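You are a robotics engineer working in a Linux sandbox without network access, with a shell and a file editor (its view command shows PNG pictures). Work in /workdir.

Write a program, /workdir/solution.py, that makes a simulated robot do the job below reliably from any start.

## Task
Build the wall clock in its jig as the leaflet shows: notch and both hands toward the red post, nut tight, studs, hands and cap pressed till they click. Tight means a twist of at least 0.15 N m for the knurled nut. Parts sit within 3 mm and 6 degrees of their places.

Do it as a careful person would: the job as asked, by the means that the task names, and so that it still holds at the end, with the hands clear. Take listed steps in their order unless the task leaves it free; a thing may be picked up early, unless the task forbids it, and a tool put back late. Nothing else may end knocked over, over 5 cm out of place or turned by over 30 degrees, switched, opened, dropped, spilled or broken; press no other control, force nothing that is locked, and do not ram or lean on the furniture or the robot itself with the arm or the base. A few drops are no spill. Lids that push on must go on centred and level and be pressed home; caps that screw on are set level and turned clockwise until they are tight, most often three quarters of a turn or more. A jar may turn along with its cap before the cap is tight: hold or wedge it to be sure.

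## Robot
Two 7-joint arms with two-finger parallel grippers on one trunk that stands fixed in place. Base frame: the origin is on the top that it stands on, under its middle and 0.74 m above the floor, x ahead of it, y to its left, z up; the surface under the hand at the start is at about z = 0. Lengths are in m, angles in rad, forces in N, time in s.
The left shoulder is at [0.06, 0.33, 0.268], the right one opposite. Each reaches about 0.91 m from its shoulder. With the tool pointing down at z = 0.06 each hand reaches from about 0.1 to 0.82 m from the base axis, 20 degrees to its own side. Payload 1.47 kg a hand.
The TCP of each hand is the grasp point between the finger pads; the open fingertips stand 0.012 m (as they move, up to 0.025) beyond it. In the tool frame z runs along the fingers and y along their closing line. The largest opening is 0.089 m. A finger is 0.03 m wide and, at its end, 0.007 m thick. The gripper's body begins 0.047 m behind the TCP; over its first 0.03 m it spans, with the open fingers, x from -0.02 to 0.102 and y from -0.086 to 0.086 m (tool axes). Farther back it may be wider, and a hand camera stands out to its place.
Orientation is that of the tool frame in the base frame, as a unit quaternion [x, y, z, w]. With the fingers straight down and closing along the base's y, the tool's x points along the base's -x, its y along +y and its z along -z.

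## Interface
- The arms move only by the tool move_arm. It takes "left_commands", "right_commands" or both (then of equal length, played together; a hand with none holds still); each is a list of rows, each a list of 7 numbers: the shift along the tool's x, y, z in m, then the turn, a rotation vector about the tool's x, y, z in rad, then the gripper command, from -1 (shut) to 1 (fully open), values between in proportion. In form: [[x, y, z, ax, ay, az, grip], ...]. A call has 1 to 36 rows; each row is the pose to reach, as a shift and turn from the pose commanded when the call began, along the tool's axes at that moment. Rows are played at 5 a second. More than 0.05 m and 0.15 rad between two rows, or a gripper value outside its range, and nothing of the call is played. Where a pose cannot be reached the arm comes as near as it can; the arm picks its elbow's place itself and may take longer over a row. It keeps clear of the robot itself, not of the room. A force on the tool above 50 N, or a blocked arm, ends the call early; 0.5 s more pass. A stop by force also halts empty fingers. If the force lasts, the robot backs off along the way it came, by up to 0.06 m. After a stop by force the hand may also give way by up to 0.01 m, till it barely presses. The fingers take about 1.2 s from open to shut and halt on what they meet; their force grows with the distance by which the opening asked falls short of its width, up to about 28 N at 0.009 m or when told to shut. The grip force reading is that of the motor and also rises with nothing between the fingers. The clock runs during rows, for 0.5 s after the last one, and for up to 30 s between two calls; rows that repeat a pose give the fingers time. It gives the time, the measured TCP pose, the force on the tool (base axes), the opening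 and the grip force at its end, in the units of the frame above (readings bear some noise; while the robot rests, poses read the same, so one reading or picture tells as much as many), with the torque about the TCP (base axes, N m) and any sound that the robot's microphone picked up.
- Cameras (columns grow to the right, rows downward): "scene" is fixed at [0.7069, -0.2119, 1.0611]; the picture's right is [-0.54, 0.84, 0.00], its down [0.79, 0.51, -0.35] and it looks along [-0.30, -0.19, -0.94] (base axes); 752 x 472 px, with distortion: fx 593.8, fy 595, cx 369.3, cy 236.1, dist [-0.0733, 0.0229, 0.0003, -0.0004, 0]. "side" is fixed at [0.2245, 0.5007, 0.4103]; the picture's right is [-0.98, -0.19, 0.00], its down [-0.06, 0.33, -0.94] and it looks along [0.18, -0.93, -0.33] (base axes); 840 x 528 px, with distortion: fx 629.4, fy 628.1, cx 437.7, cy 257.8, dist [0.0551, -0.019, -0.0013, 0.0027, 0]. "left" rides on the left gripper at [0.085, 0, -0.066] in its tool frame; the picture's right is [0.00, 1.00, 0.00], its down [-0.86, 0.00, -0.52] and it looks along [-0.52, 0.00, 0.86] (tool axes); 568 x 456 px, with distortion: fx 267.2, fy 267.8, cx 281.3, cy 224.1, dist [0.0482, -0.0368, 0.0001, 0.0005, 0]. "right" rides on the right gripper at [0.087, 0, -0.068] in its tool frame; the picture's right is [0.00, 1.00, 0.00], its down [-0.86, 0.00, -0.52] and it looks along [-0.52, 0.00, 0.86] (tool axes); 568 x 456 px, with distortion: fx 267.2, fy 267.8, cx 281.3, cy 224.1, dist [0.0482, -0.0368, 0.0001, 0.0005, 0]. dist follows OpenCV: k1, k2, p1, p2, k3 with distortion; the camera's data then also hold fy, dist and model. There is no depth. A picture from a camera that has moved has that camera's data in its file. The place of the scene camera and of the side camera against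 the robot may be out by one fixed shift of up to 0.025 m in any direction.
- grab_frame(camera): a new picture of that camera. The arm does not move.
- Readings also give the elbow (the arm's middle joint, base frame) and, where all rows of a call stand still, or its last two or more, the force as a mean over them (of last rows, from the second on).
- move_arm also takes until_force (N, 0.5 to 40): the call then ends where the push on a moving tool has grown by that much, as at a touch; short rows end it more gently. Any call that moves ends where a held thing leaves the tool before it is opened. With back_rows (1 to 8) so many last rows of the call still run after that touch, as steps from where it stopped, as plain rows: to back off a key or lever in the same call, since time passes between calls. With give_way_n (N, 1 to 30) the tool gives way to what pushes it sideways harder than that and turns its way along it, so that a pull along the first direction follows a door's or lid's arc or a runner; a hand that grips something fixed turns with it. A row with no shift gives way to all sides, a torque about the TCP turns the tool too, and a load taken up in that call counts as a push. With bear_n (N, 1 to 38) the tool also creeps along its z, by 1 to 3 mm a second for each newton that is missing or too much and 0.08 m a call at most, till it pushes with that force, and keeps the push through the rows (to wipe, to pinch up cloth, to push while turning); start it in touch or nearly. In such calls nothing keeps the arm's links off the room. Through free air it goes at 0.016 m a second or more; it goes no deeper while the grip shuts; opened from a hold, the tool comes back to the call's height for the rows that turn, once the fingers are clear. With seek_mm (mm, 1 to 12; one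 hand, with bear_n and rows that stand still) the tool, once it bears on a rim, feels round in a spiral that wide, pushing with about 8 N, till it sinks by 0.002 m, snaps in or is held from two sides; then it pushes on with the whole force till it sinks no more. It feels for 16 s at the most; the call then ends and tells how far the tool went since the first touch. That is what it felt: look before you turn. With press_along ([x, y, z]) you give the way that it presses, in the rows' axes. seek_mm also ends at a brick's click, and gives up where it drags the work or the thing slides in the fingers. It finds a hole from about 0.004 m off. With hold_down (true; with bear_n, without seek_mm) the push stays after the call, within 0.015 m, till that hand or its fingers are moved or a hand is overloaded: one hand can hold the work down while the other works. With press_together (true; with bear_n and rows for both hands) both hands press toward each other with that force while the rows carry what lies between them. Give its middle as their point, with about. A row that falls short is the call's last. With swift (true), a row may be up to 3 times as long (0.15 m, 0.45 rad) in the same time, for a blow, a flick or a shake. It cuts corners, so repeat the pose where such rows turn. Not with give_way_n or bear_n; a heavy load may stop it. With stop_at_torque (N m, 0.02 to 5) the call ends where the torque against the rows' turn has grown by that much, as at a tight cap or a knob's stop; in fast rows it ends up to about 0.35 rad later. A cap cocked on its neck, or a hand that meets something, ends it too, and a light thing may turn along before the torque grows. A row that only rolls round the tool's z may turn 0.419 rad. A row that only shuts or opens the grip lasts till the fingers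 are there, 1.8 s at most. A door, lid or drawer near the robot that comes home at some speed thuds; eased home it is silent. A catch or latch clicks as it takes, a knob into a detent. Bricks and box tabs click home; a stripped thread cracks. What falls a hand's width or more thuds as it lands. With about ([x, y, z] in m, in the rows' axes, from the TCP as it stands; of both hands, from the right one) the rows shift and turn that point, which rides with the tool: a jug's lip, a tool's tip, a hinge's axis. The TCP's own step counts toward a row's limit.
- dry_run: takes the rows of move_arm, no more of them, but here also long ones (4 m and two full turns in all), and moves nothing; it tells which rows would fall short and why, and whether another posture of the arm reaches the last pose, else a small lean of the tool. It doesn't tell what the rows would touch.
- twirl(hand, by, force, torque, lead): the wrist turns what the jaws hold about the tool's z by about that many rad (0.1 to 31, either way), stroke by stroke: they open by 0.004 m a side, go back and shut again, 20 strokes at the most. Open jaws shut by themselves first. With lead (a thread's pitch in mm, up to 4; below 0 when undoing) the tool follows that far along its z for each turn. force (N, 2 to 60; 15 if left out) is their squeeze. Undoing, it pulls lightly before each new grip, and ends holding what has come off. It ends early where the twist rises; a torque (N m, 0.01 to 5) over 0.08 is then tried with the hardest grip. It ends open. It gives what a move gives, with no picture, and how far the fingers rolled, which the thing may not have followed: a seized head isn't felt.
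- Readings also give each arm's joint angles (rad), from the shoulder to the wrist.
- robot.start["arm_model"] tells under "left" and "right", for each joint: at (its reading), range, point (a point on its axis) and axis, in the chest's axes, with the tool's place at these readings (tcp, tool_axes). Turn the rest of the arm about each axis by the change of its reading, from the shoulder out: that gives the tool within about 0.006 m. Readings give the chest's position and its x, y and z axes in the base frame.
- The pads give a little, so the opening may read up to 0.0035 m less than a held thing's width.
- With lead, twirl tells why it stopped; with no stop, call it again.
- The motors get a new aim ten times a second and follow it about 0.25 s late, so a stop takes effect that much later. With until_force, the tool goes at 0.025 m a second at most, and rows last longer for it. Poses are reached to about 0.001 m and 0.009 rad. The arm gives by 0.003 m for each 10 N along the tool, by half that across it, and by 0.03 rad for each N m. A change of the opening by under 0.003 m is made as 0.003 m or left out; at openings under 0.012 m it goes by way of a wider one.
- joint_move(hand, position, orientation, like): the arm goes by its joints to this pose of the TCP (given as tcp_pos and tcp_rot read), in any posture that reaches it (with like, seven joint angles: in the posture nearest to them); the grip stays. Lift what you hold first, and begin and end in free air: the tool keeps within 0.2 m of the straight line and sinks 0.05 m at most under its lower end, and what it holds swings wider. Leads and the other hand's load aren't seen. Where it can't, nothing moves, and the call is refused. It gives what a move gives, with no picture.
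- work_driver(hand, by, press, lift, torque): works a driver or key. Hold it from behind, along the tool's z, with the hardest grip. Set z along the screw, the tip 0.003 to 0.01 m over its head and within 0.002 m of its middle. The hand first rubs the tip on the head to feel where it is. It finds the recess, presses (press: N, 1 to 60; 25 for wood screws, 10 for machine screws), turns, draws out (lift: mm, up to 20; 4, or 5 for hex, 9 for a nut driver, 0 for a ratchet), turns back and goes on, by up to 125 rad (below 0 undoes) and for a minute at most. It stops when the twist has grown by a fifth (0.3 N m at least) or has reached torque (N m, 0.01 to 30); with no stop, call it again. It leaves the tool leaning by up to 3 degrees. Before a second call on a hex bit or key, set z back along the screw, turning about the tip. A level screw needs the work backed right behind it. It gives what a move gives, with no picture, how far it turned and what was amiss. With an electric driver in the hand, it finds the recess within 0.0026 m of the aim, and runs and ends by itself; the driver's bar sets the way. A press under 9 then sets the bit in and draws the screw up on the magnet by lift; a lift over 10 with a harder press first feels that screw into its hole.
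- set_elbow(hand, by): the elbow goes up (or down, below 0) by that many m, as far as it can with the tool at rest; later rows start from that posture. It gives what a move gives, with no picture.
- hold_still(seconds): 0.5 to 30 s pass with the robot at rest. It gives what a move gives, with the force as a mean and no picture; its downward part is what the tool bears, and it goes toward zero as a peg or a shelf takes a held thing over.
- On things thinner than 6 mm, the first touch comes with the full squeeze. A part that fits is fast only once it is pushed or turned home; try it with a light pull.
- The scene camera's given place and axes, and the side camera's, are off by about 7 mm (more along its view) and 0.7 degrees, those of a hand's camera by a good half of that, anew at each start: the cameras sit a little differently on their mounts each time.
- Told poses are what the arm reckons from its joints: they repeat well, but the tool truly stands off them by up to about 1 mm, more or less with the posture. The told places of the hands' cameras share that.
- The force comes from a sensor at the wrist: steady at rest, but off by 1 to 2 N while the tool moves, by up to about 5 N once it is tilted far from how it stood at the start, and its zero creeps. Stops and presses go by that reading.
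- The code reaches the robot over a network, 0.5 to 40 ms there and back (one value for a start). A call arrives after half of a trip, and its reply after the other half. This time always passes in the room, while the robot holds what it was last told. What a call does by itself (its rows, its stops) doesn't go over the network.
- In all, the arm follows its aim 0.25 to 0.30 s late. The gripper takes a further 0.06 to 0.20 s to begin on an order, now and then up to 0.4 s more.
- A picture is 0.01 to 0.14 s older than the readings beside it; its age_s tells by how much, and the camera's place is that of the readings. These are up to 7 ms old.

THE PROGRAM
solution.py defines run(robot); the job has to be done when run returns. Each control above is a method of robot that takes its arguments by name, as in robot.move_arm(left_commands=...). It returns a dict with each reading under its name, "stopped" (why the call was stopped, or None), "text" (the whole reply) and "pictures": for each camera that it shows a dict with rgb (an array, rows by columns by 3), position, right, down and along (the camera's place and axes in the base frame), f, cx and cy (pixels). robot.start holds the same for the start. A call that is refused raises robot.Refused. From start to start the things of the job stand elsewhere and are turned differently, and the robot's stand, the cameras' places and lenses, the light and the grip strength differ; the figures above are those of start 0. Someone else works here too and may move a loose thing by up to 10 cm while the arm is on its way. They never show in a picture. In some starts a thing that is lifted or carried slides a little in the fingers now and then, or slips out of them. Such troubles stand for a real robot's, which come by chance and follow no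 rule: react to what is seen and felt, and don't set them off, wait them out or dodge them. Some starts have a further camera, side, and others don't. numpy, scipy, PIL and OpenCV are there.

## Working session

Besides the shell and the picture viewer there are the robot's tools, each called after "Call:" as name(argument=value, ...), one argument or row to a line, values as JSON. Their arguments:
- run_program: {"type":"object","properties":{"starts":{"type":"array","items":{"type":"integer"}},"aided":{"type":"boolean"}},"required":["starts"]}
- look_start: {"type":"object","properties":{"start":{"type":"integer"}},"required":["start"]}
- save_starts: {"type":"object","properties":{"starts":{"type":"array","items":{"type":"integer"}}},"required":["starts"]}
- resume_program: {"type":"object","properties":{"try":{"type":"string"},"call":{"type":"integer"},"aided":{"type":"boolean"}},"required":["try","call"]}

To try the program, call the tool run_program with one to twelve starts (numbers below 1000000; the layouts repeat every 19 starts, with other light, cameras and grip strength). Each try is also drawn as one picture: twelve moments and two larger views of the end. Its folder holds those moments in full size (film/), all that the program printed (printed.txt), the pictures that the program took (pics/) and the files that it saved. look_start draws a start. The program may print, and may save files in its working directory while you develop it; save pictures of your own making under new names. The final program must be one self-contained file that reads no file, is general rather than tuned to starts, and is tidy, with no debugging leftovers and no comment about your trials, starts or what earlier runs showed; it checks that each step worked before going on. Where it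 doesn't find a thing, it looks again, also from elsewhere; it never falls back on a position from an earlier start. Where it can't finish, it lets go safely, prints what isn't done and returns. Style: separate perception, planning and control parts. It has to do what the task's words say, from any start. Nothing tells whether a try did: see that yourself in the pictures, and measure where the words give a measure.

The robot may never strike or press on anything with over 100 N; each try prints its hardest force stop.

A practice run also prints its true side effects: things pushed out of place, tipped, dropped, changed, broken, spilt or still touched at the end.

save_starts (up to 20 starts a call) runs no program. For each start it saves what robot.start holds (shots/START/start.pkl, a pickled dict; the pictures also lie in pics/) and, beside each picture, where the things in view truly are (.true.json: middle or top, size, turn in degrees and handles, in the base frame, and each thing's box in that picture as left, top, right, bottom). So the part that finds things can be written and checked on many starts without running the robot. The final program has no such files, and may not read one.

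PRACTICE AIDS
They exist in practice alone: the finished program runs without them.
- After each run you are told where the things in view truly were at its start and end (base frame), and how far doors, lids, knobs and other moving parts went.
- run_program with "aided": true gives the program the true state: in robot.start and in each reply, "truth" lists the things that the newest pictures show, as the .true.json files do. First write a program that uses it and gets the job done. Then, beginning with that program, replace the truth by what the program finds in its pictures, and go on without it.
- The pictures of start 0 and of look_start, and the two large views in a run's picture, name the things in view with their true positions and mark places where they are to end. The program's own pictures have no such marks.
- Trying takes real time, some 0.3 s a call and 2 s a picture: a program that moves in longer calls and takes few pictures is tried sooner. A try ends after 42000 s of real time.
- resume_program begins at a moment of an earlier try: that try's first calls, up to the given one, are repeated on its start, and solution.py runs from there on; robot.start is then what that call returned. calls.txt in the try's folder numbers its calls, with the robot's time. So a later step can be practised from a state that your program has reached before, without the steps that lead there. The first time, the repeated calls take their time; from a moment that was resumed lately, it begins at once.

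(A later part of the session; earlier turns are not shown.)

```bash
cd /workdir; grep -v '\]     ' runs/016_start0/log.txt | tail -60; ls runs/016_start0
```

```text
[289 463 340] dial [-0.14  0.41 72.26] [ 0.0135 -0.0039  0.0174] 0.87
[289 463 340] [array([ 0.417, -0.111,  0.006]), array([ 0.334, -0.421,  0.006]), array([ 0.52 , -0.254,  0.006]), array([ 0.257, -0.405,  0.006])]
[296 471 347] stud [ 520.21 -251.14    6.22] 7.410976132124765 -0.05143659908059634 0.035942680521221244
[302 480 352] tip z 0.8
[304 482 354] held [-16.44  -0.32  19.71] [0.9988 0.0009 0.0497] 11.8
[307 484 357] [(2, 14, np.float64(0.22)), (2, 28, np.float64(0.2)), (2, 42, np.float64(0.22)), (2, 56, np.float64(0.38)), (2, 70, np.float64(0.98)), (3, -70, np.float64(0.3)), (3, -56, np.float64(0.36)), (3, -42, np.float64(0.54)), (3, -28, np.float64(1.84))]
[313 492 367] TRUTH hour stud [-191.63 -256.68    6.  ] yaw 18 tilt 92 [0.0, 0.012]
[313 492 367] TRUTH hour stud [ 86.27 -96.17   6.  ] yaw 286 tilt 92 [0.0, 0.012]
[313 492 367] TRUTH hour stud [-107.48  -12.73   94.  ] yaw 198 tilt 2 [0.086, 0.102]
[313 492 367] TRUTH hour stud [ 129.4  -161.93    6.  ] yaw 84 tilt 92 [0.0, 0.012]
[313 492 367] dial2 [ 0.45 -0.93  0.21] [-0.028   0.097   0.0312] 0.9121621621621622 2 28.0
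[315 494 369] SAVED stud_over at call 315
[318 500 376] OFFSET 0 0 [-0.25 -0.18  0.16] ose now lies on the row's line, as far along as the tool got
[324 507 388] OFFSET 0.0012 0 [ 0.17 -0.46  2.16] ose now lies on the row's line, as far along as the tool got
[333 517 402] OFFSET -0.0012 0 [-1.31 -0.25 -0.14] ose now lies on the row's line, as far along as the tool got
[339 525 415] OFFSET 0 0.0012 [-0.52  0.95  0.06] ose now lies on the row's line, as far along as the tool got
[347 534 428] OFFSET 0 -0.0012 [ 0.24 -0.82  3.16] ose now lies on the row's line, as far along as the tool got
[357 546 444] OFFSET 0 0 [-0.25 -0.32 -0.04] ose now lies on the row's line, as far along as the tool got
[359 547 447] TRUTH hour stud [-191.63 -256.68    6.  ] yaw 18 tilt 92 [0.0, 0.012]
[359 547 447] TRUTH hour stud [ 86.27 -96.17   6.  ] yaw 286 tilt 92 [0.0, 0.012]
[359 547 447] TRUTH hour stud [-80.61   0.    75.  ] yaw 198 tilt 2 [0.067, 0.083]
[359 547 447] TRUTH hour stud [ 129.4  -161.93    6.  ] yaw 84 tilt 92 [0.0, 0.012]
[362 549 450] TRUTH hour stud [-191.63 -256.68    6.  ] yaw 18 tilt 92 [0.0, 0.012]
[362 549 450] TRUTH hour stud [ 86.27 -96.17   6.  ] yaw 286 tilt 92 [0.0, 0.012]
[362 549 450] TRUTH hour stud [-80.61   0.    75.  ] yaw 198 tilt 0 [0.067, 0.083]
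[362 549 450] TRUTH hour stud [ 129.4  -161.93    6.  ] yaw 84 tilt 92 [0.0, 0.012]
[365 551 452] TRUTH hour stud [-191.63 -256.68    6.  ] yaw 18 tilt 92 [0.0, 0.012]
[365 551 452] TRUTH hour stud [ 86.27 -96.17   6.  ] yaw 286 tilt 92 [0.0, 0.012]
[365 551 452] TRUTH hour stud [-80.61   0.    75.  ] yaw 198 tilt 0 [0.067, 0.083]
[365 551 452] TRUTH hour stud [ 129.4  -161.93    6.  ] yaw 84 tilt 92 [0.0, 0.012]
[366 552 452] SAVED stud_set at call 366
100_dial.pkl
101_stud.pkl
102_stud.pkl
103_held.pkl
104_aim.pkl
105_in.pkl
106_in.pkl
107_in.pkl
108_in.pkl
109_in.pkl
110_in.pkl
111_rel.pkl
112_after.pkl
calls.txt
film
film.png
log.txt
pics
printed.txt
solution.py
state_stud_over.pk
state_stud_set.pk
```

```bash
cd /workdir; wc -l src/*.py dev/*.py; cat src/00_head.py src/10_models.py
```

```text
   168 src/00_head.py
   121 src/10_models.py
   294 src/20_perception.py
   125 src/22_silhouettes.py
   176 src/30_planning.py
   133 src/40_control.py
    51 dev/aid.py
    70 dev/aid2.py
    11 dev/build.py
    38 dev/cam.py
   109 dev/dv.py
    19 dev/e1.py
    23 dev/e10.py
    32 dev/e11.py
    30 dev/e2.py
    35 dev/e3.py
    29 dev/e4.py
    41 dev/e5.py
    12 dev/e6.py
    19 dev/e7.py
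    31 dev/e8.py
    13 dev/e9.py
    10 dev/fake.py
    45 dev/lib0.py
     8 dev/mont.py
    15 dev/pk.py
  1017 dev/sol.py
    15 dev/summ.py
    18 dev/t1.py
    25 dev/t2.py
    10 dev/t3.py
    11 dev/t4.py
    14 dev/t5.py
    11 dev/truth.py
  2779 total
"""Builds the wall clock in its jig with the arm that stands nearer to it.

The file has five parts: geometry and the kit's dimensions, perception, planning, control and the job itself.
Lengths are in metres, angles in radians, forces in newtons. A pose is a 4 x 4 matrix in the base frame.
"""
import itertools
from dataclasses import dataclass, field

import cv2
import numpy as np
from scipy import ndimage
from scipy.optimize import least_squares
from scipy.spatial.transform import Rotation
import pickle, time, traceback  #DBG
np.set_printoptions(precision=4, suppress=True, linewidth=250)  #DBG
_LOG = {'file': None, 'n': 0, 't0': time.time(), 't': 0, 'calls': 0}  #DBG
def log(*a):  #DBG
    if _LOG['file'] is None: _LOG['file'] = open('log.txt', 'w', buffering=1)  #DBG
    print('[%d %.0f %.0f]' % (_LOG['calls'], _LOG['t'], time.time() - _LOG['t0']), *a, file=_LOG['file'])  #DBG
def mm(v): return np.round(np.asarray(v, float) * 1e3, 2)  #DBG

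# ======================================================================================================================
# Geometry
# ======================================================================================================================

X, Y, Z = np.eye(3)


class Trouble(Exception):
    """A step could not be done."""


def unit(vector):
    vector = np.asarray(vector, float)
    return vector / np.linalg.norm(vector, axis=-1, keepdims=True)


def wrap(angle):
    return (angle + np.pi) % (2 * np.pi) - np.pi


def make_pose(position=(0, 0, 0), turn=None):
    """The pose with this position and this turn, given as a matrix or as a rotation vector."""
    pose = np.eye(4)
    pose[:3, 3] = position
    if turn is not None:
        turn = np.asarray(turn, float)
        pose[:3, :3] = turn if turn.ndim == 2 else cv2.Rodrigues(turn)[0]
    return pose


def flat_pose(x, y, yaw=0.0, z=0.0):
    return make_pose((x, y, z), yaw * Z)


def inverse(pose):
    return make_pose(-pose[:3, :3].T @ pose[:3, 3], pose[:3, :3].T)


def place(pose, points):
    """Points given in the frame of a pose, expressed in the frame that the pose is given in."""
    return np.asarray(points, float) @ pose[:3, :3].T + pose[:3, 3]


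def shifted(pose, shift):
    return make_pose(shift) @ pose


def turned(pose, point, turn):
    """The pose turned by a rotation vector about a point."""
    point = np.asarray(point, float)
    return make_pose(point, turn) @ make_pose(-point) @ pose


def turn_of(pose):
    return Rotation.from_matrix(pose[..., :3, :3]).as_rotvec()


def yaw_of(pose):
    return np.arctan2(pose[1, 0], pose[0, 0])


def heading(yaw):
    return np.array([np.cos(yaw), np.sin(yaw), 0.0])


def hand_down(position, yaw, lean=0.0):
    """A tool pose with the fingers down and the camera on the side `yaw`; with `lean` the wrist goes that way too."""
    return flat_pose(*position[:2], yaw, position[2]) @ make_pose(turn=lean * Y) @ make_pose(turn=np.pi * X)


@dataclass
class Box:
    pose: np.ndarray
    half: np.ndarray

    @classmethod
    def spanning(cls, frame, low, high):
        low, high = np.array(low, float), np.array(high, float)
        return cls(frame @ make_pose((low + high) / 2), (high - low) / 2)

    def distance(self, points):
        over = np.abs((points - self.pose[:3, 3]) @ self.pose[:3, :3]) - self.half
        return np.linalg.norm(np.maximum(over, 0), axis=-1) + np.minimum(over.max(-1), 0)

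    def crossing(self, start, ways, margin):
        """Where the lines start + t * way enter and leave the solid, grown by the margin."""
        start, ways = (start - self.pose[:3, 3]) @ self.pose[:3, :3], ways @ self.pose[:3, :3] + 1e-12
        ends = np.stack([(side * (self.half + margin) - start) / ways for side in (-1, 1)])
        return ends.min(0).max(-1), ends.max(0).min(-1)


@dataclass
class Column:
    """An upright cylinder."""
    centre: np.ndarray
    radius: float
    low: float
    high: float

    def distance(self, points):
        side = np.hypot(points[..., 0] - self.centre[0], points[..., 1] - self.centre[1]) - self.radius
        ends = np.maximum(self.low - points[..., 2], points[..., 2] - self.high)
        return np.hypot(np.maximum(side, 0), np.maximum(ends, 0)) + np.minimum(np.maximum(side, ends), 0)

    def crossing(self, start, ways, margin):
        enter, leave = round_crossing(start[:2] - self.centre[:2], ways[..., :2], self.radius + margin)
        ends = np.stack([(height - start[2]) / (ways[..., 2] + 1e-12) for height in (self.low - margin, self.high + margin)])
        return np.maximum(enter, ends.min(0)), np.minimum(leave, ends.max(0))


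@dataclass
class Ball:
    centre: np.ndarray
    radius: float

    def distance(self, points):
        return np.linalg.norm(points - self.centre, axis=-1) - self.radius

    def crossing(self, start, ways, margin):
        return round_crossing(start - self.centre, ways, self.radius + margin)


def round_crossing(start, ways, radius):
    """Where lines enter and leave a circle or sphere about the origin; they leave first if they miss it."""
    square = (ways * ways).sum(-1) + 1e-18
    nearest = -(ways @ start) / square
    excess = nearest ** 2 - (start @ start - radius ** 2) / square
    half = np.sign(excess) * np.sqrt(np.abs(excess))
    return nearest - half, nearest + half


def hidden(solids, eye, points, margin):
    """Which points have a solid, grown by the margin, between them and the eye."""
    blocked = np.zeros(np.shape(points)[:-1], bool)
    for solid in solids:
        enter, leave = solid.crossing(eye, points - eye, margin)
        blocked |= (enter < leave) & (enter < 1) & (enter > 0)
    return blocked


def distance_to(solids, points):
    nearest = np.full(np.shape(points)[:-1], np.inf)
    for solid in solids:
        nearest = np.minimum(nearest, solid.distance(points))
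    return nearest


# ----------------------------------------------------------------------------------------------------------------------
# Dimensions. The jig's frame lies on the table under the shaft, with x toward the red post.
# ----------------------------------------------------------------------------------------------------------------------

PLATE_LOW, PLATE_HIGH = (-0.07, -0.07, 0.0), (0.115, 0.07, 0.01)
POSTS = [(x, y) for x in (-0.055, 0.055) for y in (-0.055, 0.055)]
POST_RADIUS, POST_TOP = 0.0059, 0.0663
RED_POST, RED_POST_RADIUS, RED_POST_TOP = (0.098, 0.0), 0.0039, 0.08
HOUSING_HALF, POCKET_HALF, HOUSING_TOP = 0.0358, 0.0288, 0.057
MOVEMENT_HALF, MOVEMENT_TOP = 0.028, 0.061
SHAFT_STEPS = [(0.004, 0.085), (0.0027, 0.093), (0.0018, 0.1), (0.0012, 0.105)]  # radius and top of each step
THREAD_TOP, SHAFT_TIP = SHAFT_STEPS[0][1], SHAFT_STEPS[-1][1]

BOARD_HALF, BOARD_TOP, RIDGE_TOP = (0.08, 0.125), 0.014, 0.022
BOARD_HOLES = [(-0.058, y) for y in (0.052, 0.0, -0.052, -0.104)]
RIDGES = [((0.052, y), 0.003) for y in (0.102, 0.058, -0.01, -0.052)]  # middle and half width; all are 0.036 long
RIDGES += [((-0.005, y), 0.005) for y in (0.1, 0.048)] + [((-0.005, y), 0.003) for y in (-0.063, -0.103)]

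FACE_RADIUS, FACE_THICKNESS, FACE_HOLE = 0.1, 0.006, 0.0046
NOTCH_ROOT, NOTCH_HALF_WIDTH = 0.093, 0.005
STUD_HOLES = [0.08 * heading(quarter * np.pi / 2) for quarter in range(4)]
STAND_RADIUS, STAND_TOP = 0.045, 0.04


@dataclass(frozen=True)
class Part:
    """A part that goes on the shaft. Its frame lies in its underside, at the hole, with x toward its long end."""
    name: str
    radius: float
    hole: float
    height: float
    seat: float  # height of its underside in the finished clock
    slot: tuple = None  # x, y and yaw on the parts board
    blade: tuple = ()  # half of the outline of its long end


HANGER = Part("hanger", 0.01, 0.0043, 0.002, 0.061, (-0.005, -0.062, -np.pi / 2),
              ((-0.01, 0.004), (-0.004, 0.01), (0.046, 0.01), (0.052, 0.004)))
RUBBER = Part("rubber washer", 0.0105, 0.0044, 0.003, 0.063, (-0.005, 0.1, 0.0))
BRASS = Part("brass washer", 0.01, 0.0043, 0.002, 0.072, (-0.005, 0.048, 0.0))
NUT = Part("nut", 0.0125, 0.004, 0.009, 0.074)
HOUR = Part("hour hand", 0.007, 0.0026, 0.007, 0.086, (0.052, 0.09, -np.pi / 2),
            ((-0.015, 0.0043), (0.004, 0.003), (0.036, 0.0055), (0.051, 0.0)))
MINUTE = Part("minute hand", 0.007, 0.00175, 0.007, 0.093, (0.052, -0.02, -np.pi / 2),
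              ((-0.015, 0.0043), (0.004, 0.003), (0.05, 0.004), (0.071, 0.0)))
CAP = Part("cap", 0.0065, 0.0, 0.011, 0.1)
FACE_SEAT = 0.066


@dataclass(frozen=True)
class Body:
    """A small turned part that lies about loose: convex pieces, each given as rings of radius and height."""
    name: str
    pieces: tuple
    brass: bool = True

    def rings(self, piece):
        angles = np.arange(24) * np.pi / 12
        return np.array([(radius * np.cos(angle), radius * np.sin(angle), z) for radius, z in piece for angle in angles])

    def underside(self, pose):
        return min(place(pose, self.rings(piece))[:, 2].min() for piece in self.pieces)

    @property
    def middle(self):
        return np.mean([z for _, z in self.pieces[0]]) * Z

    @property
    def reach(self):
        return max(np.hypot(radius, z - self.middle[2]) for piece in self.pieces for radius, z in piece)


STUD_RADIUS, STUD_HEAD, STUD_PIN = 0.006, 0.01, 0.006
STUD_BODY = Body("stud", (((0.006, 0.0), (0.006, 0.0088), (0.0048, 0.01), (0.005, 0.0012)),
                          ((0.0024, 0.0), (0.0024, -0.0046), (0.0013, -0.006))))
NUT_BODY = Body("nut", (((0.0125, 0.0), (0.0125, 0.009)),))
CAP_BODY = Body("cap", (((0.0065, 0.0), (0.0065, 0.009), (0.0045, 0.011), (0.005, 0.002)),), brass=False)

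FULL_OPENING = 0.089
FINGER_HALF_WIDTH = 0.015


def fingertip(opening):
    """How far the fingertips stand beyond the TCP."""
    return float(np.interp(opening, [0, 0.008, 0.025, 0.04, 0.06, 0.089], [0.0244, 0.025, 0.0252, 0.0241, 0.021, 0.0124]))


def gripper_balls(opening):
    """Spheres that fill the gripper, in the tool frame; those of the fingers come first."""
    tip, half = fingertip(opening), opening / 2
    rows = []
    for side, (back, radius) in itertools.product((-1, 1), ((0.003, 0.0035), (0.009, 0.0035), (0.018, 0.006),
                                                           (0.027, 0.006), (0.036, 0.006), (0.045, 0.008))):
        rows += [(x, side * (half + radius), tip - back, radius)
                 for x in np.linspace(-1, 1, 6 if radius < 0.005 else 4) * (FINGER_HALF_WIDTH - 0.85 * radius)]
    joint, knuckle = np.array([half + 0.01, tip - 0.055]), np.array([0.043 + 0.362 * opening, -0.043 - 0.36 * opening])
    for side, x, share in itertools.product((-1, 1), (-0.006, 0.006), np.linspace(0, 1, 4)):
        y, z = joint + share * (knuckle - joint)
        rows.append((x, side * y, z, 0.01))
    rows += [(x, y, -0.063, 0.013) for x in (-0.01, 0.01) for y in (-0.036, -0.012, 0.012, 0.036)]
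    rows += [(0, y, z, 0.028) for y in (-0.021, 0.021) for z in (-0.085, -0.11, -0.135)]
    rows += [(-0.043, y, z, 0.012) for y in (-0.007, 0.007) for z in (-0.093, -0.117)]
    rows += [(0.087, 0, -0.087, 0.023), (0.058, 0, -0.112, 0.012)]
    rows += [(0, 0, z, 0.04) for z in (-0.17, -0.21, -0.25)]
    return np.array(rows)


def jig_solids(jig):
    return [Box.spanning(jig, PLATE_LOW, PLATE_HIGH),
            Box.spanning(jig, (-HOUSING_HALF, -HOUSING_HALF, 0), (HOUSING_HALF, HOUSING_HALF, HOUSING_TOP)),
            Box.spanning(jig, (-MOVEMENT_HALF, -MOVEMENT_HALF, 0), (MOVEMENT_HALF, MOVEMENT_HALF, MOVEMENT_TOP)),
            Column(jig[:2, 3], 0.004, 0, SHAFT_TIP),
            Column(place(jig, (*RED_POST, 0)), RED_POST_RADIUS, 0, RED_POST_TOP),
            *[Column(place(jig, (*post, 0)), POST_RADIUS, 0, POST_TOP) for post in POSTS]]


def board_solids(board):
    return [Box.spanning(board, (-BOARD_HALF[0], -BOARD_HALF[1], 0), (*BOARD_HALF, BOARD_TOP)),
            *[Box.spanning(board, (x - 0.018, y - half, 0), (x + 0.018, y + half, RIDGE_TOP)) for (x, y), half in RIDGES]]
```

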